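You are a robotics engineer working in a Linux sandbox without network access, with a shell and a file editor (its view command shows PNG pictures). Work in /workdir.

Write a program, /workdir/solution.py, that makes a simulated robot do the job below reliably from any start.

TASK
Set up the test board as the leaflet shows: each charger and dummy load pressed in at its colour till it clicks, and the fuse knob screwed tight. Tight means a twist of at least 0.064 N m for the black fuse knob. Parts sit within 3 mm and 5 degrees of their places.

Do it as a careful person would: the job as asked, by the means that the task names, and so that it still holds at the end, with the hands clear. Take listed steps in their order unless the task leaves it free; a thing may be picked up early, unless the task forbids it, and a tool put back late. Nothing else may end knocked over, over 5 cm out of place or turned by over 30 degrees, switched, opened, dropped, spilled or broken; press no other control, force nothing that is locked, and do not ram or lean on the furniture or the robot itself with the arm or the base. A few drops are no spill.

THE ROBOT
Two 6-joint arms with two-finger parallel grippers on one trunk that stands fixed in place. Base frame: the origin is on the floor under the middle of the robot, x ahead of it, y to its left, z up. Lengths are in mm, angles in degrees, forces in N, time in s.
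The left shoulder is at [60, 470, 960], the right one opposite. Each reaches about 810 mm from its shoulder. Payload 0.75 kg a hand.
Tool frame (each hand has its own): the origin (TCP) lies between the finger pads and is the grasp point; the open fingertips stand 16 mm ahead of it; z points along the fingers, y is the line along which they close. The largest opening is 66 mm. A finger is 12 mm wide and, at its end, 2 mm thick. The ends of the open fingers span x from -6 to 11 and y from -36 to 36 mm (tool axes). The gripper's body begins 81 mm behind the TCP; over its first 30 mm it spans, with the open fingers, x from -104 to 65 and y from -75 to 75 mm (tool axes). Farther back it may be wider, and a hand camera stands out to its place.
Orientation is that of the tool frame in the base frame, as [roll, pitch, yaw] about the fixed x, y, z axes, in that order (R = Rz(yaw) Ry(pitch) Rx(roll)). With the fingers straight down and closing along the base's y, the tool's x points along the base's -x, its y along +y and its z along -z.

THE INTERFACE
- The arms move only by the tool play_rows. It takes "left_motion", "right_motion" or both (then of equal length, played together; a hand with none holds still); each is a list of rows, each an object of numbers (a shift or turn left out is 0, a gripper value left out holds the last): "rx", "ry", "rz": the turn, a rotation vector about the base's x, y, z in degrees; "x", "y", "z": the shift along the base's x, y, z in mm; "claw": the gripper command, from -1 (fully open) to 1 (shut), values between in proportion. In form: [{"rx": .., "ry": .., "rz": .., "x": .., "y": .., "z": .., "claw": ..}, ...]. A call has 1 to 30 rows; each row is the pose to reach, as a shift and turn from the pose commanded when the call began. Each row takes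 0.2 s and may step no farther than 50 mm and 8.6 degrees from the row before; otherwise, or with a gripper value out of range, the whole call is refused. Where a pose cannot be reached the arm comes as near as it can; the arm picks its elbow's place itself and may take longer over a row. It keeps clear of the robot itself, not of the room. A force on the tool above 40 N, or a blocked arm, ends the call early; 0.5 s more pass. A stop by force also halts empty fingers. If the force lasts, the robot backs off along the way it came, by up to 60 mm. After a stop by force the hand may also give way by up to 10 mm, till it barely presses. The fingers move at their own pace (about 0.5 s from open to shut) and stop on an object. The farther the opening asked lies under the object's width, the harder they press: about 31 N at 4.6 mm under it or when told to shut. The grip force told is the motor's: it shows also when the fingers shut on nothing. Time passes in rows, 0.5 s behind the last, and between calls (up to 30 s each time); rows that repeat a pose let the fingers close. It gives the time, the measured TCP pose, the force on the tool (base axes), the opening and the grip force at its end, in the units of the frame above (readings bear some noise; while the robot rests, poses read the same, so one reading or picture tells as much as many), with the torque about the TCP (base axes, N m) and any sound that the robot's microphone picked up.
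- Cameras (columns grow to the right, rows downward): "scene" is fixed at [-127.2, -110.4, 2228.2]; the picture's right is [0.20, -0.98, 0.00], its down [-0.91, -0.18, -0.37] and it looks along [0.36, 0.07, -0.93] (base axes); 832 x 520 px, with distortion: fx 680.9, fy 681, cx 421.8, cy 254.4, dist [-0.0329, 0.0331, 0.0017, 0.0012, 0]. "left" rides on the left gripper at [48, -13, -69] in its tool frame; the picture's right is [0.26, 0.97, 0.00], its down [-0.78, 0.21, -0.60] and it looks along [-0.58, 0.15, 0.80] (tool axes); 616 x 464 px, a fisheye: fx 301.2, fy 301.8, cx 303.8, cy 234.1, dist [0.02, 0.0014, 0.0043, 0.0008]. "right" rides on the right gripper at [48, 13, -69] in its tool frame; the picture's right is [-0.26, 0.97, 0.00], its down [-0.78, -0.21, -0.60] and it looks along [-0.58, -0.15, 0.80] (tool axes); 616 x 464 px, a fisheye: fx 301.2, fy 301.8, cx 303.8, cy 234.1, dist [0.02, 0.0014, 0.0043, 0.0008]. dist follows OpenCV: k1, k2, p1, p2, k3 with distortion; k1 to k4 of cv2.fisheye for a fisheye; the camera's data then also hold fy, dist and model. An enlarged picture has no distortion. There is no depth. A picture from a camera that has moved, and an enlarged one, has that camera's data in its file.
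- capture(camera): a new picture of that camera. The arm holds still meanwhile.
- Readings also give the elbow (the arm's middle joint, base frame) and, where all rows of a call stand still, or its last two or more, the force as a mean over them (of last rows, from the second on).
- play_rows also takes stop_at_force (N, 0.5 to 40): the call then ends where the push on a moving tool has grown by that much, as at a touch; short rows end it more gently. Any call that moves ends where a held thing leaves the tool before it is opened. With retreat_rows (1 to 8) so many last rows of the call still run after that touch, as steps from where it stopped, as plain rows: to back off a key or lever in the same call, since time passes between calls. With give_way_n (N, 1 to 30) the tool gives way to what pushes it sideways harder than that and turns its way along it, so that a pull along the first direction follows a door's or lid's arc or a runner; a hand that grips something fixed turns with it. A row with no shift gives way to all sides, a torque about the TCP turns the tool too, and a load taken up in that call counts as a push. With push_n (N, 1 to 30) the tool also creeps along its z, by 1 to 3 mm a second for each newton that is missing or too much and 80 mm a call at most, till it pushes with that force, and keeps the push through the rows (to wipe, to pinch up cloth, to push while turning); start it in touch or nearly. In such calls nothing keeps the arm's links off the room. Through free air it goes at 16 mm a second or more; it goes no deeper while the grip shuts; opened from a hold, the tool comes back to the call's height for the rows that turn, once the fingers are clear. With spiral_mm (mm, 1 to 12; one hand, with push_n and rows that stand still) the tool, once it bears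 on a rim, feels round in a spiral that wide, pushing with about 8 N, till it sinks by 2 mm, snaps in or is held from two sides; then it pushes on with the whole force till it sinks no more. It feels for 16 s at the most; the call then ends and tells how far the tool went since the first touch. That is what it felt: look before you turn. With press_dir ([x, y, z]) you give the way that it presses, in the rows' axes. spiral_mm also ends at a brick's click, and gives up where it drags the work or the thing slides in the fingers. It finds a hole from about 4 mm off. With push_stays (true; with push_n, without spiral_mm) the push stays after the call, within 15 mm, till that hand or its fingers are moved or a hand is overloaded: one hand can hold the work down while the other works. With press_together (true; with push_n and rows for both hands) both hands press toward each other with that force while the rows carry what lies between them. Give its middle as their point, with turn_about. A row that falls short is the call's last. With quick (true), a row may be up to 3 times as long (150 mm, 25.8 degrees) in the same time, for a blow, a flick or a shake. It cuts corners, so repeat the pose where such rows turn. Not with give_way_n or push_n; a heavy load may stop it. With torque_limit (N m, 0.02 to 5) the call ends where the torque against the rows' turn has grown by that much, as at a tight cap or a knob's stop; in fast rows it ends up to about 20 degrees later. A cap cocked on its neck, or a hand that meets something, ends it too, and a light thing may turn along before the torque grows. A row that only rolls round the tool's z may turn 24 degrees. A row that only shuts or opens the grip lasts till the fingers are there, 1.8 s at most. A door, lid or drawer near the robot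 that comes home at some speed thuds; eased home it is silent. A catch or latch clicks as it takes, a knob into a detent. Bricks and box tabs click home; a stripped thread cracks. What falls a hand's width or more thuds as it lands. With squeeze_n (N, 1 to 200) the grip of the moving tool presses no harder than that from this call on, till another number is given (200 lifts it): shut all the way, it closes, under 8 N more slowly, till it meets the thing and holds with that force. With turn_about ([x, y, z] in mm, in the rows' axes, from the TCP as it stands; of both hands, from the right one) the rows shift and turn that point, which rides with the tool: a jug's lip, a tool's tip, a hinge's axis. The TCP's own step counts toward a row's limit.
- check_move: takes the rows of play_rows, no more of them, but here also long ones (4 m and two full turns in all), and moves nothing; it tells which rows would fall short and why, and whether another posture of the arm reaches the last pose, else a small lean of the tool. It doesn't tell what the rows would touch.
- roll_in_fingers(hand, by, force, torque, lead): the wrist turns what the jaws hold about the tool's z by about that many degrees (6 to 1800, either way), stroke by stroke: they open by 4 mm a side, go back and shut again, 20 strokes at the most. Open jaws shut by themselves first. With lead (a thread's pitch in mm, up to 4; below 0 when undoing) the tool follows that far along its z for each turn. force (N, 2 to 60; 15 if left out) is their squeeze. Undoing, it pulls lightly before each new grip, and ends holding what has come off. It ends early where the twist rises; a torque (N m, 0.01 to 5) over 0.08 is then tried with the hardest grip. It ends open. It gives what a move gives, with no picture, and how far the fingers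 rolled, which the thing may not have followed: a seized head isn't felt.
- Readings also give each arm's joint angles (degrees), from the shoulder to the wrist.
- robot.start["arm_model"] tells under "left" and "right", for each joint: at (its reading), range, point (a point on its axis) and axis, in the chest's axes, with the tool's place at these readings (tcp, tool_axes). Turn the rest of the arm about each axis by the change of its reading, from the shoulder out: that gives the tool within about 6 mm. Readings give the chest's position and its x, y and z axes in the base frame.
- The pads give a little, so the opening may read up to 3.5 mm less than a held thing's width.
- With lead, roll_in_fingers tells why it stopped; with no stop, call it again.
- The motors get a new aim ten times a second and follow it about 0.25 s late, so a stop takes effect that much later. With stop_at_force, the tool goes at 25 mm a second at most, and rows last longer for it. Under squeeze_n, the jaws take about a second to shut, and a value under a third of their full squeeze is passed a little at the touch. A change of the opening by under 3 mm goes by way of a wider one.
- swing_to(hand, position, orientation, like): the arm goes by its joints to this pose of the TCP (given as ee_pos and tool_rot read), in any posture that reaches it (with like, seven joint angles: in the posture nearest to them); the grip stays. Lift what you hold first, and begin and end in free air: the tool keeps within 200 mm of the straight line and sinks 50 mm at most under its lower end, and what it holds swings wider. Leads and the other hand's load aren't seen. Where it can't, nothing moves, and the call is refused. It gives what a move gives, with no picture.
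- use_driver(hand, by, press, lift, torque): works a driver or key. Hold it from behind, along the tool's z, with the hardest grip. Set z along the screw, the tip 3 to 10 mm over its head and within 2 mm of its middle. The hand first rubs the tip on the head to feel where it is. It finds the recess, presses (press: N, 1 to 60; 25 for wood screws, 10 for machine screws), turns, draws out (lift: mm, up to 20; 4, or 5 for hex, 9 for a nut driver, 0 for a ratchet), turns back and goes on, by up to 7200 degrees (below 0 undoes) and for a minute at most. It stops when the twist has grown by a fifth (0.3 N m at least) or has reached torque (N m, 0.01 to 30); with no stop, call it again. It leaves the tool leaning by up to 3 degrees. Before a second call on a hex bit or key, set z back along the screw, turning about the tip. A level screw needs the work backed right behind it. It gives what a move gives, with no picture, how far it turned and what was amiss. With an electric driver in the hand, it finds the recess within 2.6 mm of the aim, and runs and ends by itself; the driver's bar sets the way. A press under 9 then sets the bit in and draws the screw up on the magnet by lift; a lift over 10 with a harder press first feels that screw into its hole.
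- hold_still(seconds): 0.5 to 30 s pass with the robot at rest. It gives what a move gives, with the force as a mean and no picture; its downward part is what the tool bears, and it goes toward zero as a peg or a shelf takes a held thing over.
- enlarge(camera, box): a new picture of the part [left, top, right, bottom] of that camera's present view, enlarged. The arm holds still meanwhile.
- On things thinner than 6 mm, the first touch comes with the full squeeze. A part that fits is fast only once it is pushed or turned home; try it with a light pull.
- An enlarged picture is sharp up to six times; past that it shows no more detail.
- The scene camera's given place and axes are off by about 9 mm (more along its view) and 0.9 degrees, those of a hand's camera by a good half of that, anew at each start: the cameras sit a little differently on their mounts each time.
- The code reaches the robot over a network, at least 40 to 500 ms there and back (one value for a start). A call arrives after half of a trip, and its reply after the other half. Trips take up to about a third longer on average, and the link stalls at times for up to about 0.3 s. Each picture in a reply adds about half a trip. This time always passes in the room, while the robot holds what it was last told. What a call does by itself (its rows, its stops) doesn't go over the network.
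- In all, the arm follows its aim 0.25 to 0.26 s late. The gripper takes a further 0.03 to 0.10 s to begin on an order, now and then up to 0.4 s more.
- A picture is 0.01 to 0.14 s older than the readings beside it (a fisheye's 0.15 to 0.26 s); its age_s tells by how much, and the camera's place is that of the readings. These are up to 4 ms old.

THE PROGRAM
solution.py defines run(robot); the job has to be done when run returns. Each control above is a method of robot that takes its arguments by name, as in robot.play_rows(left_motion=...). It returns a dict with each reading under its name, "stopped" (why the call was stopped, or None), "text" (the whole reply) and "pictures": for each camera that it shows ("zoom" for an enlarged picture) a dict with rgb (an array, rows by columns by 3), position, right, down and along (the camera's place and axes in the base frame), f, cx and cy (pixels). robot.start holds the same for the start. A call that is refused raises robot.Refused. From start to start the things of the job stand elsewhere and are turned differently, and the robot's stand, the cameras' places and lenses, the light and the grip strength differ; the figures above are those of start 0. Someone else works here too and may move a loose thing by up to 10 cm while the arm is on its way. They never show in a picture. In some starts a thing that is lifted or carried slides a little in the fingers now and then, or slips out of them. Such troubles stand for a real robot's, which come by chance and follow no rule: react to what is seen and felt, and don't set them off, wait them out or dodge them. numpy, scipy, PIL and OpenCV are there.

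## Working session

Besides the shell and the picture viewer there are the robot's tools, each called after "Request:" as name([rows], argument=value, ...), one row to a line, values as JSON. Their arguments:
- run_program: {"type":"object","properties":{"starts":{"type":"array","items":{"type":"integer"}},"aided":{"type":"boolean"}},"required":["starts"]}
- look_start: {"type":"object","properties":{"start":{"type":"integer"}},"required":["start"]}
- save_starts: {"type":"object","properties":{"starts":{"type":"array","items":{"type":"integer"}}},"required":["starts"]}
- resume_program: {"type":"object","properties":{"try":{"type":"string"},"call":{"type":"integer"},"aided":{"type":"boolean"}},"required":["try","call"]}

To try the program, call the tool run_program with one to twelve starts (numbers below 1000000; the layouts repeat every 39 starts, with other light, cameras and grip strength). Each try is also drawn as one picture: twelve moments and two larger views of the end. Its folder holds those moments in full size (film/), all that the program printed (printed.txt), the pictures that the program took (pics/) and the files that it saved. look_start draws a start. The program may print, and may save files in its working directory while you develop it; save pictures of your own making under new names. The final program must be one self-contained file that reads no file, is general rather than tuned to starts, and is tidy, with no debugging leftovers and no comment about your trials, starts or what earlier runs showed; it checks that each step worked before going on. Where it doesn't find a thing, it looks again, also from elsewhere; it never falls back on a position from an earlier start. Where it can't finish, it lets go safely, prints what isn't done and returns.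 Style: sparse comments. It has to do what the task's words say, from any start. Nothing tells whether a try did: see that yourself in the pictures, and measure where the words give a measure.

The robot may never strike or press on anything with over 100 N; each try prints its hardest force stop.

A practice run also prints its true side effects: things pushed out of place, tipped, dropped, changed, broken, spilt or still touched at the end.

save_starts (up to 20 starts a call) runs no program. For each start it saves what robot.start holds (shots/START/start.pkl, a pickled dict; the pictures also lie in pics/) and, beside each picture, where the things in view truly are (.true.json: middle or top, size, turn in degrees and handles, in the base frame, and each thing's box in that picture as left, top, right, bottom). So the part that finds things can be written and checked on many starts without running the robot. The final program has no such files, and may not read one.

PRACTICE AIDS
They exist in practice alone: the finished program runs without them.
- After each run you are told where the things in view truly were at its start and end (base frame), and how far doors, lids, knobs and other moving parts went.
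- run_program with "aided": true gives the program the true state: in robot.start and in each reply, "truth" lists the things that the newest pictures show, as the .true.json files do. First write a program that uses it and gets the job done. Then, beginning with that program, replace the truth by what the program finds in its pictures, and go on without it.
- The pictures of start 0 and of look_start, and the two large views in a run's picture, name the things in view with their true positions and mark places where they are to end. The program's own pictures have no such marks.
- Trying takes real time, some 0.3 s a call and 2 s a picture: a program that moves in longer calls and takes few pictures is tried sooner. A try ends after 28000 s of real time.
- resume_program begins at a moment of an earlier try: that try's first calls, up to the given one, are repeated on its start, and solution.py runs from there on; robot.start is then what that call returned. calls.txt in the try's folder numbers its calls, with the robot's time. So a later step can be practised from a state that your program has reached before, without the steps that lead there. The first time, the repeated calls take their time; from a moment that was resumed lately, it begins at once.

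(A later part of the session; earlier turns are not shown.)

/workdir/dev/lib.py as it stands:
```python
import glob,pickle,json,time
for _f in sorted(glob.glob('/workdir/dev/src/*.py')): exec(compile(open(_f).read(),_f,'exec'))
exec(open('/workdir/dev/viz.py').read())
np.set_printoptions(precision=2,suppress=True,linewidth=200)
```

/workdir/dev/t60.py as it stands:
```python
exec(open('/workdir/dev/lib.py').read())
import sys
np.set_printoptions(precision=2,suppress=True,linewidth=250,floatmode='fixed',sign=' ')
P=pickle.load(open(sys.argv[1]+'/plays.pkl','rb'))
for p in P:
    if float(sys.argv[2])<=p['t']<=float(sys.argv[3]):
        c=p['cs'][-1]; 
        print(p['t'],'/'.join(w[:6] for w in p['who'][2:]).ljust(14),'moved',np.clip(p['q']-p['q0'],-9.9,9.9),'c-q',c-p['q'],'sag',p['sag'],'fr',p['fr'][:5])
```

Request:
run_program(starts=[195,196,197,198,200,201])

```text
start 195: the program ran to its end; ended at 929 s after 453 calls; force stops 0; side effects: none; picture: runs/037_start195/film.png
truly, at the start (base frame, mm): test board middle [406.0, 100.0, 772.0], turned -117.0 degrees; red charger middle [460.0, 366.0, 788.0], turned -90.0 degrees; red dummy load middle [387.0, -234.0, 792.0], turned -101.0 degrees; white charger middle [356.0, 508.0, 762.0], turned 87.0 degrees; white dummy load middle [529.0, -191.0, 792.0], turned -101.0 degrees; blue charger middle [622.0, 448.0, 762.0], turned 88.0 degrees; blue dummy load middle [399.0, -167.0, 792.0], turned -101.0 degrees; yellow charger middle [462.0, 521.0, 762.0], turned 148.0 degrees; yellow dummy load middle [452.0, -246.0, 792.0], turned -101.0 degrees; green charger middle [394.0, 366.0, 788.0], turned -90.0 degrees; green dummy load middle [464.0, -179.0, 792.0], turned -101.0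 degrees; black fuse knob middle [517.0, -258.0, 775.0], turned -101.0 degrees; charger block middle [460.0, 400.0, 763.0], turned -90.0 degrees; load block middle [458.0, -212.0, 763.0], turned -101.0 degrees; free end of the full spare tape roll middle [274.0, 789.0, 984.0], turned to 0.0 degrees (shut -10.0, open 178.0); packing tape roll middle [535.0, 604.0, 774.0], turned -77.0 degrees
truly, at the end (base frame, mm): test board middle [318.0, 18.0, 772.0], turned -112.0 degrees; red charger middle [383.0, 153.0, 808.0], turned -112.0 degrees; red dummy load middle [383.0, 153.0, 855.0], turned -112.0 degrees; white charger middle [361.0, 98.0, 808.0], turned 68.0 degrees; white dummy load middle [361.0, 99.0, 855.0], turned -112.0 degrees; blue charger middle [339.0, 42.0, 808.0], turned -112.0 degrees; blue dummy load middle [339.0, 42.0, 855.0], turned 71.0 degrees; yellow charger middle [316.0, -13.0, 808.0], turned 68.0 degrees; yellow dummy load middle [316.0, -13.0, 855.0], turned -112.0 degrees; green charger middle [294.0, -69.0, 808.0], turned -112.0 degrees; green dummy load middle [294.0, -69.0, 855.0], turned -112.0 degrees; black fuse knob middle [270.0, -128.0, 795.0], turned -93.0 degrees; free end of the full spare tape roll middle [274.0, 789.0, 984.0], turned to 0.0 degrees (shut -10.0, open 178.0); full spare tape roll middle [260.0, 850.0, 984.0], turned -90.0 degrees; charger block middle [460.0, 400.0, 763.0], turned -90.0 degrees
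truly, parts that move: free end of the full spare tape roll turns from -10 (shut) to 178 (open) degrees: 0 at the start, 0 to 0 on the way, 0 at the end; flat adapter box lid turns from 0 (shut) to 170 (open) degrees: -0 at the start, -0 to -0 on the way, -0 at the end; gashed adapter box lid turns from 0 (shut) to 170 (open) degrees: -0 at the start, -0 to -0 on the way, -0 at the end; small flat box lid turns from 0 (shut) to 170 (open) degrees: -0 at the start, -0 to -0 on the way, -0 at the end; long box lid turns from 0 (shut) to 170 (open) degrees: -0 at the start, -0 to -0 on the way, -0 at the end; free end of the packing tape roll turns from -10 (shut) to 178 (open) degrees: 0 at the start, 0 to 0 on the way, 0 at the end
Trying again: the white load did not find its hole
Trying again: the red load is no longer where it was
Trying again: the red load is no longer where it was
Trying again: the red load is no longer where it was
Trying again: the red load is no longer where it was
The board is set up.

start 196: the program ran to its end; ended at 920 s after 450 calls; force stops 0; side effects: none; picture: runs/037_start196/film.png
truly, at the start (base frame, mm): test board middle [552.0, -7.0, 772.0], turned -12.0 degrees; red charger middle [560.0, 266.0, 788.0], turned -90.0 degrees; red dummy load middle [436.0, -306.0, 792.0], turned -99.0 degrees; white charger middle [494.0, 334.0, 788.0], turned -90.0 degrees; white dummy load middle [577.0, -261.0, 792.0], turned -99.0 degrees; blue charger middle [619.0, 180.0, 762.0], turned 29.0 degrees; blue dummy load middle [447.0, -239.0, 792.0], turned -99.0 degrees; yellow charger middle [576.0, 427.0, 762.0], turned -162.0 degrees; yellow dummy load middle [501.0, -317.0, 792.0], turned -99.0 degrees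; green charger middle [529.0, 190.0, 762.0], turned -77.0 degrees; green dummy load middle [512.0, -250.0, 792.0], turned -99.0 degrees; black fuse knob middle [694.0, -370.0, 768.0], turned -166.0 degrees; charger block middle [560.0, 300.0, 763.0], turned -90.0 degrees; load block middle [506.0, -284.0, 763.0], turned -99.0 degrees; free end of the full spare tape roll middle [374.0, 689.0, 984.0], turned to 0.0 degrees (shut -10.0, open 178.0)
truly, at the end (base frame, mm): test board middle [372.0, 68.0, 772.0], turned -58.0 degrees; red charger middle [302.0, 201.0, 808.0], turned -58.0 degrees; red dummy load middle [302.0, 201.0, 855.0], turned -56.0 degrees; white charger middle [333.0, 150.0, 808.0], turned 122.0 degrees; white dummy load middle [333.0, 150.0, 855.0], turned -58.0 degrees; blue charger middle [365.0, 99.0, 808.0], turned -58.0 degrees; blue dummy load middle [365.0, 98.0, 855.0], turned -59.0 degrees; yellow charger middle [396.0, 47.0, 808.0], turned 122.0 degrees; yellow dummy load middle [397.0, 47.0, 855.0], turned -59.0 degrees; green charger middle [427.0, -4.0, 808.0], turned -58.0 degrees; green dummy load middle [427.0, -4.0, 855.0], turned 122.0 degrees; black fuse knob middle [460.0, -57.0, 795.0], turned -77.0 degrees; free end of the full spare tape roll middle [374.0, 689.0, 984.0], turned to 0.0 degrees (shut -10.0, open 178.0); twelve volt two amp adapter box middle [150.0, 760.0, 984.0], turned -87.0 degrees; full spare tape roll middle [360.0, 750.0, 984.0], turned -90.0 degrees
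truly, parts that move: free end of the full spare tape roll turns from -10 (shut) to 178 (open) degrees: 0 at the start, 0 to 0 on the way, 0 at the end; twelve volt two amp adapter box lid turns from 0 (shut) to 170 (open) degrees: -0 at the start, -0 to -0 on the way, -0 at the end; flat adapter box lid turns from 0 (shut) to 170 (open) degrees: -0 at the start, -0 to -0 on the way, -0 at the end; gashed adapter box lid turns from 0 (shut) to 170 (open) degrees: -0 at the start, -0 to -0 on the way, -0 at the end; small flat box lid turns from 0 (shut) to 170 (open) degrees: -0 at the start, -0 to -0 on the way, -0 at the end; long box lid turns from 0 (shut) to 170 (open) degrees: -0 at the start, -0 to -0 on the way, -0 at the end; free end of the packing tape roll turns from -10 (shut) to 178 (open) degrees: 0 at the start, 0 to 0 on the way, 0 at the end
Trying again: the red charger did not find its hole
The board is set up.

start 197: the program ran to its end; ended at 936 s after 484 calls; force stops 0; side effects: none; picture: runs/037_start197/film.png
truly, at the start (base frame, mm): test board middle [405.0, 38.0, 772.0], turned -131.0 degrees; red charger middle [460.0, 316.0, 788.0], turned -90.0 degrees; red dummy load middle [352.0, -306.0, 792.0], turned -92.0 degrees; white charger middle [394.0, 384.0, 788.0], turned -90.0 degrees; white dummy load middle [486.0, -243.0, 792.0], turned -92.0 degrees; blue charger middle [583.0, 329.0, 772.0], turned -115.0 degrees; blue dummy load middle [354.0, -238.0, 792.0], turned -92.0 degrees; yellow charger middle [442.0, 491.0, 762.0], turned 8.0 degrees; yellow dummy load middle [417.0, -308.0, 792.0], turned -92.0 degrees; green charger middle [394.0, 316.0, 788.0], turned -90.0 degrees; green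 dummy load middle [420.0, -240.0, 792.0], turned -92.0 degrees; black fuse knob middle [565.0, -347.0, 769.0], turned 133.0 degrees; load block middle [419.0, -274.0, 763.0], turned -92.0 degrees; charger block middle [460.0, 350.0, 763.0], turned -90.0 degrees
truly, at the end (base frame, mm): test board middle [315.0, 39.0, 772.0], turned -104.0 degrees; red charger middle [360.0, 182.0, 808.0], turned -104.0 degrees; red dummy load middle [360.0, 182.0, 855.0], turned 76.0 degrees; white charger middle [346.0, 124.0, 808.0], turned -104.0 degrees; white dummy load middle [346.0, 124.0, 855.0], turned -104.0 degrees; blue charger middle [332.0, 65.0, 808.0], turned 76.0 degrees; blue dummy load middle [332.0, 65.0, 855.0], turned 76.0 degrees; yellow charger middle [317.0, 7.0, 808.0], turned -104.0 degrees; yellow dummy load middle [317.0, 7.0, 855.0], turned -104.0 degrees; green charger middle [303.0, -51.0, 808.0], turned 76.0 degrees; green dummy load middle [303.0, -51.0, 855.0], turned -104.0 degrees; black fuse knob middle [288.0, -112.0, 795.0], turned -155.0 degrees; free end of the full spare tape roll middle [274.0, 739.0, 984.0], turned to 0.0 degrees (shut -10.0, open 178.0); full spare tape roll middle [260.0, 800.0, 984.0], turned -90.0 degrees; charger block middle [460.0, 350.0, 763.0], turned -90.0 degrees; load block middle [419.0, -274.0, 763.0], turned -92.0 degrees
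truly, parts that move: free end of the full spare tape roll turns from -10 (shut) to 178 (open) degrees: 0 at the start, 0 to 0 on the way, 0 at the end; free end of the packing tape roll turns from -10 (shut) to 178 (open) degrees: 0 at the start, 0 to 0 on the way, 0 at the end; gashed adapter box lid turns from 0 (shut) to 170 (open) degrees: -0 at the start, -0 to -0 on the way, -0 at the end; flat adapter box lid turns from 0 (shut) to 170 (open) degrees: -0 at the start, -0 to -0 on the way, -0 at the end; small flat box lid turns from 0 (shut) to 170 (open) degrees: -0 at the start, -0 to -0 on the way, -0 at the end; long box lid turns from 0 (shut) to 170 (open) degrees: -0 at the start, -0 to -0 on the way, -0 at the end
Towing failed: the board does not follow
Trying again: the green charger did not find its hole
Trying again: the blue charger did not find its hole
The board is set up.

start 198: the program ran to its end; ended at 1078 s after 546 calls; force stops 0; side effects: none; picture: runs/037_start198/film.png
truly, at the start (base frame, mm): test board middle [524.0, 17.0, 772.0], turned 157.0 degrees; red charger middle [560.0, 266.0, 788.0], turned -90.0 degrees; red dummy load middle [446.0, -387.0, 792.0], turned -82.0 degrees; white charger middle [478.0, 405.0, 762.0], turned -94.0 degrees; white dummy load middle [568.0, -302.0, 792.0], turned -82.0 degrees; blue charger middle [711.0, 217.0, 762.0], turned -15.0 degrees; blue dummy load middle [437.0, -320.0, 792.0], turned -82.0 degrees; yellow charger middle [562.0, 401.0, 762.0], turned -74.0 degrees; yellow dummy load middle [512.0, -378.0, 792.0], turned -82.0 degrees; green charger middle [395.0, 222.0, 762.0], turned -106.0 degrees; green dummy load middle [502.0, -311.0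, 792.0], turned -82.0 degrees; black fuse knob middle [703.0, -240.0, 769.0], turned 119.0 degrees; charger block middle [560.0, 300.0, 763.0], turned -90.0 degrees
truly, at the end (base frame, mm): test board middle [436.0, 70.0, 772.0], turned 153.0 degrees; red charger middle [565.0, -7.0, 808.0], turned -27.0 degrees; red dummy load middle [565.0, -7.0, 855.0], turned 153.0 degrees; white charger middle [512.0, 20.0, 808.0], turned 153.0 degrees; white dummy load middle [512.0, 20.0, 855.0], turned -26.0 degrees; blue charger middle [458.0, 47.0, 808.0], turned -27.0 degrees; blue dummy load middle [457.0, 48.0, 855.0], turned -26.0 degrees; yellow charger middle [404.0, 74.0, 808.0], turned -27.0 degrees; yellow dummy load middle [404.0, 74.0, 855.0], turned -26.0 degrees; green charger middle [351.0, 101.0, 808.0], turned -27.0 degrees; green dummy load middle [351.0, 101.0, 855.0], turned -26.0 degrees; black fuse knob middle [295.0, 129.0, 795.0], turned 152.0 degrees; free end of the full spare tape roll middle [374.0, 689.0, 984.0], turned to 0.0 degrees (shut -10.0, open 178.0); twelve volt two amp adapter box lid middle [150.0, 764.0, 1008.0], turned to -0.0 degrees (shut 0.0, open 170.0); twelve volt two amp adapter box middle [150.0, 760.0, 984.0], turned -87.0 degrees; full spare tape roll middle [360.0, 750.0, 984.0], turned -90.0 degrees
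truly, parts that move: free end of the full spare tape roll turns from -10 (shut) to 178 (open) degrees: 0 at the start, 0 to 0 on the way, 0 at the end; twelve volt two amp adapter box lid turns from 0 (shut) to 170 (open) degrees: -0 at the start, -0 to -0 on the way, -0 at the end; flat adapter box lid turns from 0 (shut) to 170 (open) degrees: -0 at the start, -0 to -0 on the way, -0 at the end; gashed adapter box lid turns from 0 (shut) to 170 (open) degrees: -0 at the start, -0 to -0 on the way, -0 at the end; small flat box lid turns from 0 (shut) to 170 (open) degrees: -0 at the start, -0 to -0 on the way, -0 at the end; long box lid turns from 0 (shut) to 170 (open) degrees: -0 at the start, -0 to -0 on the way, -0 at the end
Trying again: the white charger did not find its hole
Trying again: the fingers did not get down around the blue charger
Trying again: the fingers did not get down around the blue charger
Trying again: the fingers did not get down around the blue charger
Trying again: the blue charger did not find its hole
Trying again: the fingers did not get down around the knob
The board is set up.

start 200: the program ran to its end; ended at 1048 s after 426 calls; force stops 0; side effects: none; picture: runs/037_start200/film.png
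truly, at the start (base frame, mm): test board middle [511.0, 68.0, 772.0], turned -173.0 degrees; red charger middle [514.0, 220.0, 768.0], turned 62.0 degrees; red dummy load middle [423.0, -290.0, 792.0], turned -77.0 degrees; white charger middle [419.0, 497.0, 762.0], turned 0.0 degrees; white dummy load middle [536.0, -194.0, 792.0], turned -77.0 degrees; blue charger middle [633.0, 229.0, 762.0], turned -128.0 degrees; blue dummy load middle [407.0, -224.0, 792.0], turned -77.0 degrees; yellow charger middle [561.0, 460.0, 762.0], turned 172.0 degrees; yellow dummy load middle [487.0, -275.0, 792.0], turned -77.0 degrees; green charger middle [446.0, 236.0, 762.0], turned -6.0 degrees; green dummy load middle [472.0, -209.0, 792.0], turned -77.0 degrees; black fuse knob middle [653.0, -290.0, 769.0], turned -142.0 degrees; load block middle [479.0, -242.0, 763.0], turned -77.0 degrees; charger block middle [510.0, 350.0, 763.0], turned -90.0 degrees
truly, at the end (base frame, mm): test board middle [409.0, -6.0, 772.0], turned -162.0 degrees; red charger middle [554.0, 30.0, 808.0], turned 18.0 degrees; red dummy load middle [554.0, 30.0, 855.0], turned 18.0 degrees; white charger middle [497.0, 12.0, 808.0], turned -162.0 degrees; white dummy load middle [498.0, 12.0, 855.0], turned -162.0 degrees; blue charger middle [440.0, -7.0, 808.0], turned 18.0 degrees; blue dummy load middle [440.0, -7.0, 855.0], turned -162.0 degrees; yellow charger middle [383.0, -25.0, 808.0], turned 18.0 degrees; yellow dummy load middle [383.0, -25.0, 855.0], turned -163.0 degrees; green charger middle [326.0, -43.0, 808.0], turned 18.0 degrees; green dummy load middle [326.0, -43.0, 855.0], turned -162.0 degrees; black fuse knob middle [266.0, -62.0, 795.0], turned -135.0 degrees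; free end of the full spare tape roll middle [324.0, 740.0, 984.0], turned to 0.0 degrees (shut -10.0, open 178.0); full spare tape roll middle [310.0, 800.0, 984.0], turned -90.0 degrees
truly, parts that move: free end of the full spare tape roll turns from -10 (shut) to 178 (open) degrees: 0 at the start, 0 to 0 on the way, 0 at the end; gashed adapter box lid turns from 0 (shut) to 170 (open) degrees: -0 at the start, -0 to -0 on the way, -0 at the end; flat adapter box lid turns from 0 (shut) to 170 (open) degrees: -0 at the start, -0 to -0 on the way, -0 at the end; long box lid turns from 0 (shut) to 170 (open) degrees: -0 at the start, -0 to -0 on the way, -0 at the end; small flat box lid turns from 0 (shut) to 170 (open) degrees: -0 at the start, -0 to -0 on the way, -0 at the end
Trying again: the green charger did not find its hole
Trying again: the red load is no longer where it was
The board is set up.

start 201: the program ran to its end; ended at 829 s after 384 calls; force stops 0; side effects: none; picture: runs/037_start201/film.png
truly, at the start (base frame, mm): test board middle [534.0, -16.0, 772.0], turned -160.0 degrees; red charger middle [560.0, 266.0, 788.0], turned -90.0 degrees; red dummy load middle [499.0, -266.0, 792.0], turned -121.0 degrees; white charger middle [500.0, 402.0, 762.0], turned -53.0 degrees; white dummy load middle [647.0, -276.0, 792.0], turned -121.0 degrees; blue charger middle [710.0, 305.0, 762.0], turned 25.0 degrees; blue dummy load middle [534.0, -208.0, 792.0], turned -121.0 degrees; yellow charger middle [560.0, 334.0, 788.0], turned -90.0 degrees; yellow dummy load middle [555.0, -300.0, 792.0], turned -121.0 degrees; green charger middle [494.0, 266.0, 788.0], turned -90.0 degrees; green dummy load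 middle [590.0, -242.0, 792.0], turned -121.0 degrees; black fuse knob middle [612.0, -334.0, 775.0], turned -121.0 degrees; load block middle [573.0, -271.0, 763.0], turned -121.0 degrees; charger block middle [560.0, 300.0, 763.0], turned -90.0 degrees
truly, at the end (base frame, mm): test board middle [420.0, -36.0, 772.0], turned -166.0 degrees; red charger middle [568.0, -11.0, 808.0], turned -166.0 degrees; red dummy load middle [568.0, -11.0, 855.0], turned -167.0 degrees; white charger middle [510.0, -25.0, 808.0], turned -166.0 degrees; white dummy load middle [510.0, -25.0, 855.0], turned -166.0 degrees; blue charger middle [451.0, -39.0, 808.0], turned 14.0 degrees; blue dummy load middle [451.0, -39.0, 855.0], turned -166.0 degrees; yellow charger middle [393.0, -53.0, 808.0], turned -166.0 degrees; yellow dummy load middle [393.0, -53.0, 855.0], turned -166.0 degrees; green charger middle [335.0, -67.0, 808.0], turned -166.0 degrees; green dummy load middle [335.0, -67.0, 855.0], turned -167.0 degrees; black fuse knob middle [273.0, -82.0, 795.0], turned 177.0 degrees; free end of the full spare tape roll middle [374.0, 689.0, 984.0], turned to 0.0 degrees (shut -10.0, open 178.0); full spare tape roll middle [360.0, 750.0, 984.0], turned -90.0 degrees
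truly, parts that move: free end of the full spare tape roll turns from -10 (shut) to 178 (open) degrees: 0 at the start, 0 to 0 on the way, 0 at the end; gashed adapter box lid turns from 0 (shut) to 170 (open) degrees: -0 at the start, -0 to -0 on the way, -0 at the end; flat adapter box lid turns from 0 (shut) to 170 (open) degrees: -0 at the start, -0 to -0 on the way, -0 at the end; long box lid turns from 0 (shut) to 170 (open) degrees: -0 at the start, -0 to -0 on the way, -0 at the end; small flat box lid turns from 0 (shut) to 170 (open) degrees: -0 at the start, -0 to -0 on the way, -0 at the end
Trying again: the blue charger is no longer where it was
The board is set up.
```

```bash
cd /workdir; for d in runs/037_*; do echo == $d $(stat -c '%y' $d/job??.pkl $d/job1??.pkl 2>/dev/null| sort | head -1 | cut -c12-19) $(stat -c '%y' $d/trace.txt | cut -c12-19); grep -B5 "TROUBLE\|STOP\|pop\|thud" $d/trace.txt | cut -c1-150; done
```

```text
== runs/037_start195 04:55:34 05:15:28
670 held white load 0.83 101 [ 0.02 -0.1 -0.01] [ 0.63 -0.54 -0.15]
670 seat 0.72 105 [-0.34 -0.78 0.41] [-0.05 -0.22 -0.04]
678 hover 1.24 [-1.09 -0.06 2.6 ] [58.36 50.52 46.92 9.08 62.59 -8.4 ]
679 in [-3.1 0.85 0.41]
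681 down 6.50 [-5.21 1.02 -0.71]
681 TROUBLE the white load did not find its hole
--
694 down 6.50 [-0.16 0.01 -6.06]
696 pressed 9 True
696 home True [-0.22 0.36 -6.09]
701 --- advance wall 1133 cpu 116
706 refined red load False (0.00 0.00)
706 TROUBLE the red load is no longer where it was
713 --- advance wall 1148 cpu 120
722 refined red load False (0.00 0.00)
722 TROUBLE the red load is no longer where it was
729 --- advance wall 1172 cpu 125
743 refined red load False (0.00 0.00)
743 TROUBLE the red load is no longer where it was
748 --- advance wall 1201 cpu 131
758 refined red load False (0.00 0.00)
758 TROUBLE the red load is no longer where it was
== runs/037_start196 04:54:33 05:15:06
164 held red charger 0.89 120 [ 0.56 -0.63 0.29] [ 0.34 0.13 -0.22]
164 seat 0.94 85 [-0.12 0.64 -0.39] [-0.13 0.06 0.04]
168 hover 0.71 [-0.67 1.02 3.67] [ -51.91 48.54 52.62 2.66 79.7 -127.69]
169 in [-2.32 0.91 0.42]
171 down 8 [-3.4 1.73 -0.75]
171 TROUBLE the red charger did not find its hole
== runs/037_start197 04:55:01 05:15:25
221 gripped red charger left 0.50 35.30 [np.float64(36.0)] [-36.33 51.27 52.04 2.16 78.13 7.22]
224 haul [ 402.97 37.32 -128.73] [ 0.11 -3.04 -0. ] [-0. -0. -3.] [-5.71 -1.12 1.33 -2.64 1.08 -0.45] 35.30
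226 haul [ 380.13 38.88 -122.12] [-3.04 -5.09 -0. ] [ 0.48 -0.77 -3. ] [-6. -1.17 1.31 -2.88 0.83 -0.85] 35.30
229 haul [ 357.08 37.31 -115.53] [-2.22 -3.94 -0. ] [ 0.13 -1.67 -3. ] [-6.2 -1.01 0.85 -2.95 0.79 -0.92] 35.30
232 haul [ 335.97 38.62 -108.79] [-2.53 -3.06 -0. ] [-0.13 -2.48 -3. ] [-4.97 -1.03 0.98 -2.4 0.75 -0.82] 35.30
234 STOP stopped in row 5 (left hand): the arm was blocked; the commanded pose is now the measured one
234 haul [ 333.95 36.44 -108.41] [-24.23 -11.24 -0. ] [-0.63 -3.1 -3. ] [0. 0. 0. 0. 0. 0.] 34.90
238 TROUBLE the board does not follow
--
308 held green charger 0.91 118 [ 1.72 -1.7 -1.56] [ 1.61 0.18 -0.48]
308 seat 0.96 89 [-0.23 0.44 -0.4 ] [-0.1 -0.01 0.04]
322 hover 4.86 [-1.86 -2.94 3.7 ] [-62.49 46.16 58.41 -6.89 66.77 47.1 ]
324 in [-1.58 -3.56 -0.31]
325 down 8 [-3.94 -4.96 -0.47]
325 TROUBLE the green charger did not find its hole
--
574 held blue charger 0.94 103 [ 1.89 0.62 -0.1 ] [-0.4 -0.56 -0.24]
574 seat 0.99 156 [-0.16 0.91 -0.31] [-0.03 0.14 -0.14]
589 hover 5.43 [5.08 3.11 9.04] [ -73.5 25.82 114.87 92.91 44.77 -130.73]
590 in [3.9 3.58 0.31]
592 down 8 [6.52 8.55 0.5 ]
592 TROUBLE the blue charger did not find its hole
== runs/037_start198 04:54:40 05:17:46
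357 held white charger 0.93 148 [ 2.16 -0.65 0.59] [ 0.29 0.15 -0.28]
357 seat 1.00 199 [0.3 0.25 0.46] [-0.1 0.06 -0.09]
364 hover 1.13 [0.8 1.03 4.88] [ 43.82 46.42 64.57 23.62 32.97 -35.48]
365 in [-0.06 0.44 -1.48]
367 down 8 [-0.28 1.81 -2.31]
367 TROUBLE the white charger did not find its hole
--
499 gripped blue charger left 0.39 42.90 (44 44) [-23.41 61.03 49.79 7.94 31.6 -16.33]
499 plan 90 19.56 True
507 held blue charger 0.91 136 [-0.93 1.16 1.14] [0.44 0.19 0.13]
516 --- advance wall 898 cpu 93
524 refined blue charger True (0.48 0.31)
550 TROUBLE the fingers did not get down around the blue charger
555 --- advance wall 946 cpu 96
566 refined blue charger True (1.26 0.92)
588 TROUBLE the fingers did not get down around the blue charger
592 --- advance wall 990 cpu 99
599 refined blue charger True (0.85 1.91)
620 TROUBLE the fingers did not get down around the blue charger
--
650 held blue charger 0.86 128 [-0.75 -0.6 -0.27] [-0.22 -0.07 0.1 ]
650 seat 0.96 117 [-0.43 -0.46 -0.52] [ 0.01 0. -0.1 ]
666 hover 17.40 [-3.97 -6.85 -0.23] [-30.38 49.13 64.45 -52.59 68.14 100.18]
668 in [-4.37 -6.31 0.12]
669 down 8 [-5.17 -5.98 0.1 ]
669 TROUBLE the blue charger did not find its hole
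--
939 in [ -0.53 -1.18 -14.49]
940 down 15.00 [ -0.6 -1.1 -14.49]
942 pressed 4 False
942 home False [ -0.59 -0.97 -14.61]
957 knob 0.95 92 [ 0.17 -0.85 2.55] 84 left
985 TROUBLE the fingers did not get down around the knob
== runs/037_start200 04:55:05 05:16:46
213 held green charger 0.90 132 [1.9 0.25 1.13] [ 1.01 1.77 -0.86]
213 seat 1.00 237 [ 0.77 -0.33 0.37] [0.15 0.03 0.1 ]
224 hover 1.26 [-1.63 1.02 4.63] [-33.84 30.32 104.08 -95.88 37.89 121.56]
226 in [-0.66 -0.13 -2.08]
227 down 8 [-0.51 1.86 -2.3 ]
227 TROUBLE the green charger did not find its hole
--
815 SOUND ['heard: snap']
815 pressed 9 True
815 home True [-0.62 0.53 -7.47]
821 --- advance wall 1292 cpu 111
828 refined red load False (0.00 0.00)
828 TROUBLE the red load is no longer where it was
== runs/037_start201 04:55:22 05:12:52
413 gripped blue charger left 0.65 42.90 (44 44) [-24.13 64.39 47.22 44.34 47.48 102.69]
413 plan 90 17.65 True
424 held blue charger 0.78 126 [-1.74 0.35 -1.38] [ 0.35 -0.03 -0.38]
434 --- advance wall 722 cpu 78
442 refined blue charger False (0.00 0.00)
442 TROUBLE the blue charger is no longer where it was
```

```bash
cd /workdir/dev; python3 t60.py ../runs/037_start197 308 323; echo; python3 t60.py ../runs/037_start197 574 590; echo;  python3 t60.py ../runs/037_start198 524 551; echo;  python3 t60.py ../runs/037_start198 650 667;
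```

```text
308 travel/insert  moved [-9.90  9.90 -9.90 -9.90  9.62  9.90] c-q [-0.91 -0.95  0.97  0.99 -1.28 -0.76] sag [ 0.25 -1.00  1.35 -0.85 -2.17  0.63] fr [ 0.37  0.69  0.43  0.14  0.15]
310 plug_i/insert  moved [-2.43 -3.80  9.90  1.54 -8.48 -1.19] c-q [-0.82 -0.49  1.38  0.98 -1.24 -0.96] sag [-0.10 -1.23  1.37 -0.40 -1.84  0.18] fr [ 0.37  0.65  0.42  0.07  0.17]
311 settle/enter   moved [ 0.25 -0.05  0.90 -0.01 -0.58 -0.05] c-q [-0.51 -1.33  1.03  0.65 -0.92 -0.92] sag [-0.26 -1.14  1.18  0.05 -1.49 -0.27] fr [ 0.37  0.66  0.39  0.07  0.12]
312 settle/enter   moved [ 0.32 -0.18  0.04 -0.96 -0.36 -0.01] c-q [-0.58 -2.24  1.01  1.15 -1.14 -1.39] sag [-0.26 -1.14  1.05  0.18 -1.49 -0.40] fr [ 0.37  0.66  0.36  0.10  0.12]
313 settle/enter   moved [ 0.39 -0.09  0.08 -0.92  0.16  1.15] c-q [-0.65 -1.31  0.97  1.10 -1.06 -0.75] sag [-0.26 -1.15  1.05  0.18 -1.49 -0.60] fr [ 0.37  0.67  0.36  0.10  0.12]
314 settle/enter   moved [-1.11 -0.02  0.07  2.56 -0.16 -2.21] c-q [-0.91 -2.29  0.98  1.22 -1.26 -1.18] sag [-0.26 -1.15  1.05  0.18 -1.41 -0.70] fr [ 0.37  0.67  0.36  0.10  0.14]
315 settle/enter   moved [ 0.29  0.02  0.01 -0.32 -0.07  1.00] c-q [-0.61 -1.44  1.04  1.10 -1.01 -1.14] sag [-0.33 -1.18  1.05  0.42 -1.41 -0.77] fr [ 0.37  0.68  0.36  0.17  0.14]
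316 settle/enter   moved [ 0.23 -0.08  0.22 -0.88 -0.14  0.00] c-q [-0.55 -1.34  0.83  0.99 -0.74 -0.92] sag [-0.33 -1.18  1.05  0.54 -1.35 -0.92] fr [ 0.37  0.68  0.36  0.20  0.16]
317 settle/enter   moved [ 0.15 -0.01  0.31 -0.37 -0.13  0.82] c-q [-0.48 -1.41  0.74  1.07 -0.65 -0.81] sag [-0.33 -1.18  1.05  0.71 -1.24 -0.92] fr [ 0.37  0.68  0.36  0.16  0.17]
318 settle/enter   moved [ 0.25 -0.24 -0.03 -0.37  0.21  0.07] c-q [-0.58 -2.17  1.08  1.08 -1.04 -1.00] sag [-0.33 -1.18  1.05  0.71 -1.13 -0.94] fr [ 0.37  0.68  0.36  0.16  0.17]
319 settle/enter   moved [ 0.22 -0.03  0.39 -0.73 -0.55  0.66] c-q [-0.55 -0.47  0.66  1.02 -0.60 -1.04] sag [-0.33 -1.16  1.05  0.71 -1.15 -0.94] fr [ 0.37  0.67  0.36  0.16  0.16]
320 settle/enter   moved [-0.91 -0.25  0.09  2.54 -0.37 -2.08] c-q [-0.93 -2.11  0.96  1.23 -0.78 -1.04] sag [-0.33 -1.13  1.05  0.83 -1.15 -1.01] fr [ 0.37  0.68  0.36  0.13  0.16]
321 settle/enter   moved [ 0.12  1.67 -3.12 -0.04  3.90 -0.25] c-q [-0.50 -0.41  0.20  0.94 -0.99 -1.08] sag [-0.38 -1.11  1.05  0.90 -1.15 -0.98] fr [ 0.37  0.68  0.36  0.14  0.16]
322 settle/enter   moved [ 0.12  0.16 -0.21 -0.45 -0.83  0.36] c-q [-0.50 -1.49  1.14  0.84 -1.01 -0.61] sag [-0.38 -1.08  0.93  0.90 -1.15 -0.97] fr [ 0.37  0.69  0.39  0.14  0.16]

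574 travel/insert  moved [-9.90  9.90 -9.90  9.90  9.90 -9.90] c-q [-0.73 -0.01  0.45 -0.63 -0.33 -0.31] sag [-0.74  0.98  1.29  4.50  0.04 -5.52] fr [ 0.37  1.08  0.40  0.22  0.11]
577 plug_i/insert  moved [ 4.95  0.15  1.88  7.33 -6.92 -2.40] c-q [ 2.99  0.60  0.25 -0.41  0.05 -0.71] sag [-0.57  0.53  0.84  4.05 -0.08 -5.07] fr [ 0.35  1.01  0.33  0.15  0.13]
578 settle/enter   moved [ 0.18 -0.19  0.38  0.83 -0.49 -0.73] c-q [ 3.26 -1.66  0.04 -0.14  0.53 -0.89] sag [-0.12  0.10  0.42  3.60  0.04 -4.62] fr [ 0.37  0.94  0.27  0.08  0.11]
579 settle/enter   moved [ 0.13 -0.17  0.27  0.52 -0.34 -0.89] c-q [ 3.55 -1.97  0.15 -0.31  0.38 -0.24] sag [ 0.13 -0.12  0.42  3.35  0.04 -4.37] fr [ 0.37  1.00  0.27  0.15  0.11]
580 settle/enter   moved [ 4.59 -1.20  0.32  0.32  0.02 -0.04] c-q [-0.67 -1.21  0.11 -0.47  0.02 -0.29] sag [ 0.38 -0.35  0.42  3.10  0.04 -4.12] fr [ 0.37  1.07  0.27  0.22  0.11]
581 settle/enter   moved [-1.09  1.01 -0.89 -2.89  0.08  3.07] c-q [-0.67  0.10 -0.56 -0.85 -0.05  0.21] sag [-0.07 -0.29  0.42  2.65  0.04 -3.67] fr [ 0.30  1.06  0.27  0.22  0.11]
582 settle/enter   moved [ 0.20 -0.96 -0.11  0.63 -0.60 -0.41] c-q [-0.35 -1.38  0.36 -0.15 -0.14 -0.67] sag [-0.14 -0.46  0.25  2.40  0.04 -3.42] fr [ 0.32  1.01  0.32  0.22  0.11]
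583 settle/enter   moved [ 0.06 -0.06 -0.01 -0.12 -0.27  0.06] c-q [-0.21 -1.48  0.25 -0.86 -0.39  0.23] sag [-0.14 -0.45  0.25  2.15  0.02 -3.17] fr [ 0.32  1.01  0.32  0.22  0.11]
584 settle/enter   moved [ 0.07 -0.33  0.10 -0.51 -0.56  0.79] c-q [-0.22 -1.23  0.15 -0.70 -0.07 -0.17] sag [-0.14 -0.48  0.25  1.90 -0.05 -2.92] fr [ 0.32  1.02  0.32  0.22  0.13]
585 settle/enter   moved [ 0.21  0.45  0.03 -0.07 -0.11 -0.05] c-q [-0.36  0.31  0.21 -0.77  0.09 -0.16] sag [-0.14 -0.43  0.25  1.65 -0.02 -2.67] fr [ 0.32  1.00  0.32  0.22  0.12]
586 settle/enter   moved [-0.00 -0.60 -0.03 -0.54 -0.30  0.61] c-q [-0.14 -1.29  0.28 -0.62 -0.30 -0.05] sag [-0.14 -0.50  0.25  1.40 -0.02 -2.42] fr [ 0.32  0.98  0.32  0.22  0.12]
587 settle/enter   moved [ 0.16  0.49  0.05 -0.15 -0.17 -0.16] c-q [-0.30  0.22  0.20 -0.87  0.10 -0.06] sag [-0.14 -0.47  0.25  1.15 -0.06 -2.17] fr [ 0.32  0.97  0.32  0.22  0.13]
588 settle/enter   moved [-0.88  0.49  0.12  1.20  2.46 -1.68] c-q [-0.79  0.41  0.12 -0.84  0.19 -0.25] sag [-0.14 -0.54  0.25  0.90 -0.06 -1.92] fr [ 0.32  0.95  0.32  0.22  0.13]
589 settle/enter   moved [ 0.17 -0.71  0.08 -0.20 -1.01  0.38] c-q [-0.40 -0.99  0.16 -0.94  0.13  0.16] sag [-0.22 -0.54  0.25  0.65 -0.03 -1.92] fr [ 0.35  0.95  0.32  0.22  0.14]
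590 enter/plug_i   moved [ 0.05  1.33  0.02  1.30  0.15 -1.42] c-q [-0.28  0.73  0.22 -0.90 -0.11 -0.25] sag [-0.22 -0.44  0.25  0.40  0.04 -1.67] fr [ 0.35  0.92  0.32  0.22  0.12]

524 travel/fetch   moved [ 9.90 -5.23  9.90 -9.90 -9.90  9.90] c-q [  0.34  11.01   2.60 -34.77  -3.79  36.99] sag [ 0.00 -0.78 -0.52 -0.02  0.31  0.06] fr [ 0.26  0.70  0.44  0.09  0.05]
528 move/take      moved [-8.43  6.52 -9.90  9.90 -1.57 -9.90] c-q [ -0.67   6.92   1.87 -19.73  -5.58  20.85] sag [ 0.27 -0.33 -0.07 -0.47 -0.14  0.51] fr [ 0.22  0.77  0.51  0.16  0.12]
532 move/take      moved [-0.73  9.90  5.62 -9.90 -7.09  9.90] c-q [ -0.36   9.77   0.68 -32.12   4.29  33.73] sag [-0.06  0.12  0.38 -0.92 -0.59  0.96] fr [ 0.27  0.84  0.44  0.09  0.17]
534 settle/take    moved [ 0.03  0.17  0.04 -1.93 -2.64  2.48] c-q [ -0.10   9.87   0.28 -37.30   4.62  38.44] sag [-0.07  0.57  0.32 -1.37 -0.14  1.41] fr [ 0.27  0.91  0.43  0.16  0.17]
535 settle/take    moved [-0.01  0.09  0.03 -9.90 -0.78  9.90] c-q [ -0.07  10.06   0.29 -33.13   5.99  33.83] sag [-0.07  0.82  0.32 -1.62  0.11  1.66] fr [ 0.27  0.98  0.43  0.22  0.17]
536 settle/take    moved [-0.08  0.30 -0.02 -0.40  1.50 -0.28] c-q [  0.01  10.21   0.34 -28.15   6.45  29.46] sag [-0.07  1.27  0.32 -2.07  0.56  2.11] fr [ 0.27  1.05  0.43  0.22  0.17]
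537 settle/take    moved [ 0.05  0.46 -0.02  5.72  0.91 -5.34] c-q [ -0.12  10.12   0.34 -31.09   5.78  32.14] sag [-0.07  1.52  0.32 -2.32  0.81  2.36] fr [ 0.27  1.10  0.43  0.22  0.17]
538 settle/take    moved [ 0.08  0.68  0.10 -1.71  0.32  2.22] c-q [ -0.15  10.00   0.22 -30.51   5.48  31.23] sag [-0.07  1.97  0.32 -2.77  1.26  2.81] fr [ 0.27  1.10  0.43  0.22  0.17]
540 settle/take    moved [-0.02  0.15 -0.07 -3.13  0.37  2.90] c-q [ -0.06  10.20   0.39 -27.75   5.83  28.79] sag [-0.07  2.22  0.32 -3.02  1.51  3.06] fr [ 0.27  1.10  0.43  0.22  0.17]
541 settle/take    moved [ 0.03  0.33  0.14 -1.27  0.66  1.19] c-q [ -0.10  10.10   0.18 -24.31   5.64  25.43] sag [-0.07  2.47  0.32 -3.27  1.76  3.31] fr [ 0.27  1.10  0.43  0.22  0.17]
542 settle/take    moved [-0.02  0.22  0.19 -0.41  0.72  0.54] c-q [ -0.05  10.23   0.13 -24.32   5.56  25.37] sag [-0.07  2.72  0.32 -3.52  2.01  3.56] fr [ 0.27  1.10  0.43  0.22  0.17]
545 move/take      moved [ 0.05  8.85  0.38 -9.90  6.23  9.90] c-q [ -0.24  10.34  -1.24 -11.27   6.48  12.21] sag [-0.07  2.97  0.32 -3.77  2.26  3.81] fr [ 0.27  1.10  0.43  0.22  0.17]
546 settle/take    moved [-0.04  1.15 -0.04 -5.02  0.79  4.84] c-q [-0.03 10.34 -1.55 -8.97  6.73 10.36] sag [-0.07  3.42 -0.13 -4.22  2.71  4.26] fr [ 0.27  1.10  0.50  0.22  0.17]
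547 settle/take    moved [-0.15  0.46 -0.59  1.06  0.50 -0.81] c-q [ 0.08 10.30 -1.51 -9.25  6.80 10.30] sag [-0.07  3.87 -0.54 -4.67  3.16  4.71] fr [ 0.27  1.10  0.57  0.22  0.17]
548 settle/take    moved [ 0.07  0.22  0.30 -4.02  1.07  3.67] c-q [-0.14 10.46 -0.94 -7.77  6.81  9.01] sag [-0.07  4.12 -0.64 -4.92  3.41  4.96] fr [ 0.27  1.10  0.59  0.22  0.17]
549 settle/take    moved [ 0.11  0.68  0.53 -0.36  1.75  0.81] c-q [-0.18 10.47 -1.17 -8.03  6.58  8.88] sag [-0.07  4.57 -0.64 -5.37  3.86  5.41] fr [ 0.27  1.10  0.59  0.22  0.17]
550 settle/take    moved [-0.10  0.06 -0.93  4.77 -2.03 -5.46] c-q [ 0.03 10.10 -1.79 -8.58  6.14  9.76] sag [-0.07  4.82 -0.64 -5.62  4.11  5.66] fr [ 0.27  1.10  0.59  0.22  0.17]

650 travel/insert  moved [-9.90  8.76 -9.90 -9.90 -9.90  9.90] c-q [ 0.00  2.16  3.79 -5.02 -4.13  6.95] sag [-0.04  1.70  2.88  0.12 -7.88 -0.43] fr [ 0.35  1.03  0.61  0.19  0.09]
652 plug_i/insert  moved [-2.10  1.77 -1.01 -1.52 -1.74  0.07] c-q [ 0.03  3.06  3.54 -4.62 -4.22  7.14] sag [ 0.14  1.49  3.01 -0.33 -7.43  0.02] fr [ 0.32  0.99  0.63  0.22  0.05]
654 settle/enter   moved [-0.03  0.03 -0.05 -0.01 -0.10 -0.04] c-q [ 0.22  3.05  3.04 -4.31 -4.18  7.09] sag [ 0.19  1.66  2.99 -0.58 -7.18  0.27] fr [ 0.31  1.04  0.62  0.22  0.05]
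655 settle/enter   moved [-0.01  0.18 -0.37  0.08  0.23  0.04] c-q [ 0.21  3.02  3.35 -4.55 -4.07  7.21] sag [ 0.19  1.78  2.99 -0.83 -6.93  0.52] fr [ 0.31  1.07  0.62  0.22  0.12]
656 settle/enter   moved [ 0.08  0.18 -0.26 -0.15  0.34  0.28] c-q [ 0.11  3.09  3.25 -4.50 -3.83  6.94] sag [ 0.19  1.85  2.99 -1.08 -6.68  0.77] fr [ 0.31  1.09  0.62  0.22  0.17]
657 settle/enter   moved [ 0.19  0.22 -0.15 -0.51  0.35  0.40] c-q [-0.00  3.14  3.13 -4.37 -3.62  6.81] sag [ 0.19  1.91  2.99 -1.33 -6.43  1.02] fr [ 0.31  1.10  0.62  0.22  0.17]
658 settle/enter   moved [ 0.22  0.10  0.14 -0.69  0.16  0.40] c-q [-0.03  3.33  2.85 -4.41 -3.20  6.97] sag [ 0.19  1.97  2.99 -1.58 -6.18  1.27] fr [ 0.31  1.10  0.62  0.22  0.17]
659 settle/enter   moved [ 0.21  0.25 -0.16 -0.59  0.49  0.67] c-q [-0.02  3.28  3.15 -4.72 -3.28  7.09] sag [ 0.19  2.06  2.99 -1.83 -5.93  1.52] fr [ 0.31  1.10  0.62  0.22  0.17]
660 settle/enter   moved [ 0.42  0.37 -0.06 -1.15  0.67  0.72] c-q [-0.23  3.23  3.05 -4.35 -3.32  6.97] sag [ 0.19  2.12  2.99 -2.08 -5.68  1.77] fr [ 0.31  1.10  0.62  0.22  0.17]
662 settle/enter   moved [ 0.40  0.33  0.01 -1.15  0.55  1.00] c-q [-0.20  3.32  2.98 -4.58 -3.06  7.06] sag [ 0.19  2.15  2.99 -2.33 -5.43  2.02] fr [ 0.31  1.10  0.62  0.22  0.17]
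663 settle/enter   moved [-1.25 -1.40  1.40  2.18 -1.34 -0.54] c-q [-0.17  0.90  3.66 -4.76 -3.84  6.77] sag [ 0.19  2.19  2.99 -2.58 -5.18  2.27] fr [ 0.31  1.10  0.62  0.22  0.17]
664 settle/enter   moved [ 0.13  0.07  0.16 -0.50 -0.05  0.12] c-q [ 0.05  3.38  2.84 -4.64 -3.56  7.04] sag [ 0.18  2.24  3.00 -2.58 -5.18  2.52] fr [ 0.31  1.09  0.62  0.22  0.17]
665 settle/enter   moved [ 0.11  0.10  0.03 -0.44  0.11  0.49] c-q [ 0.06  3.36  2.97 -4.87 -3.38  7.17] sag [ 0.18  2.28  3.00 -2.83 -4.93  2.77] fr [ 0.31  1.10  0.62  0.22  0.17]
666 settle/enter   moved [ 0.33  0.23  0.05 -0.87  0.34  0.45] c-q [-0.15  3.23  2.96 -4.57 -3.36  7.23] sag [ 0.18  2.30  3.00 -3.08 -4.68  3.02] fr [ 0.31  1.10  0.62  0.22  0.17]
```

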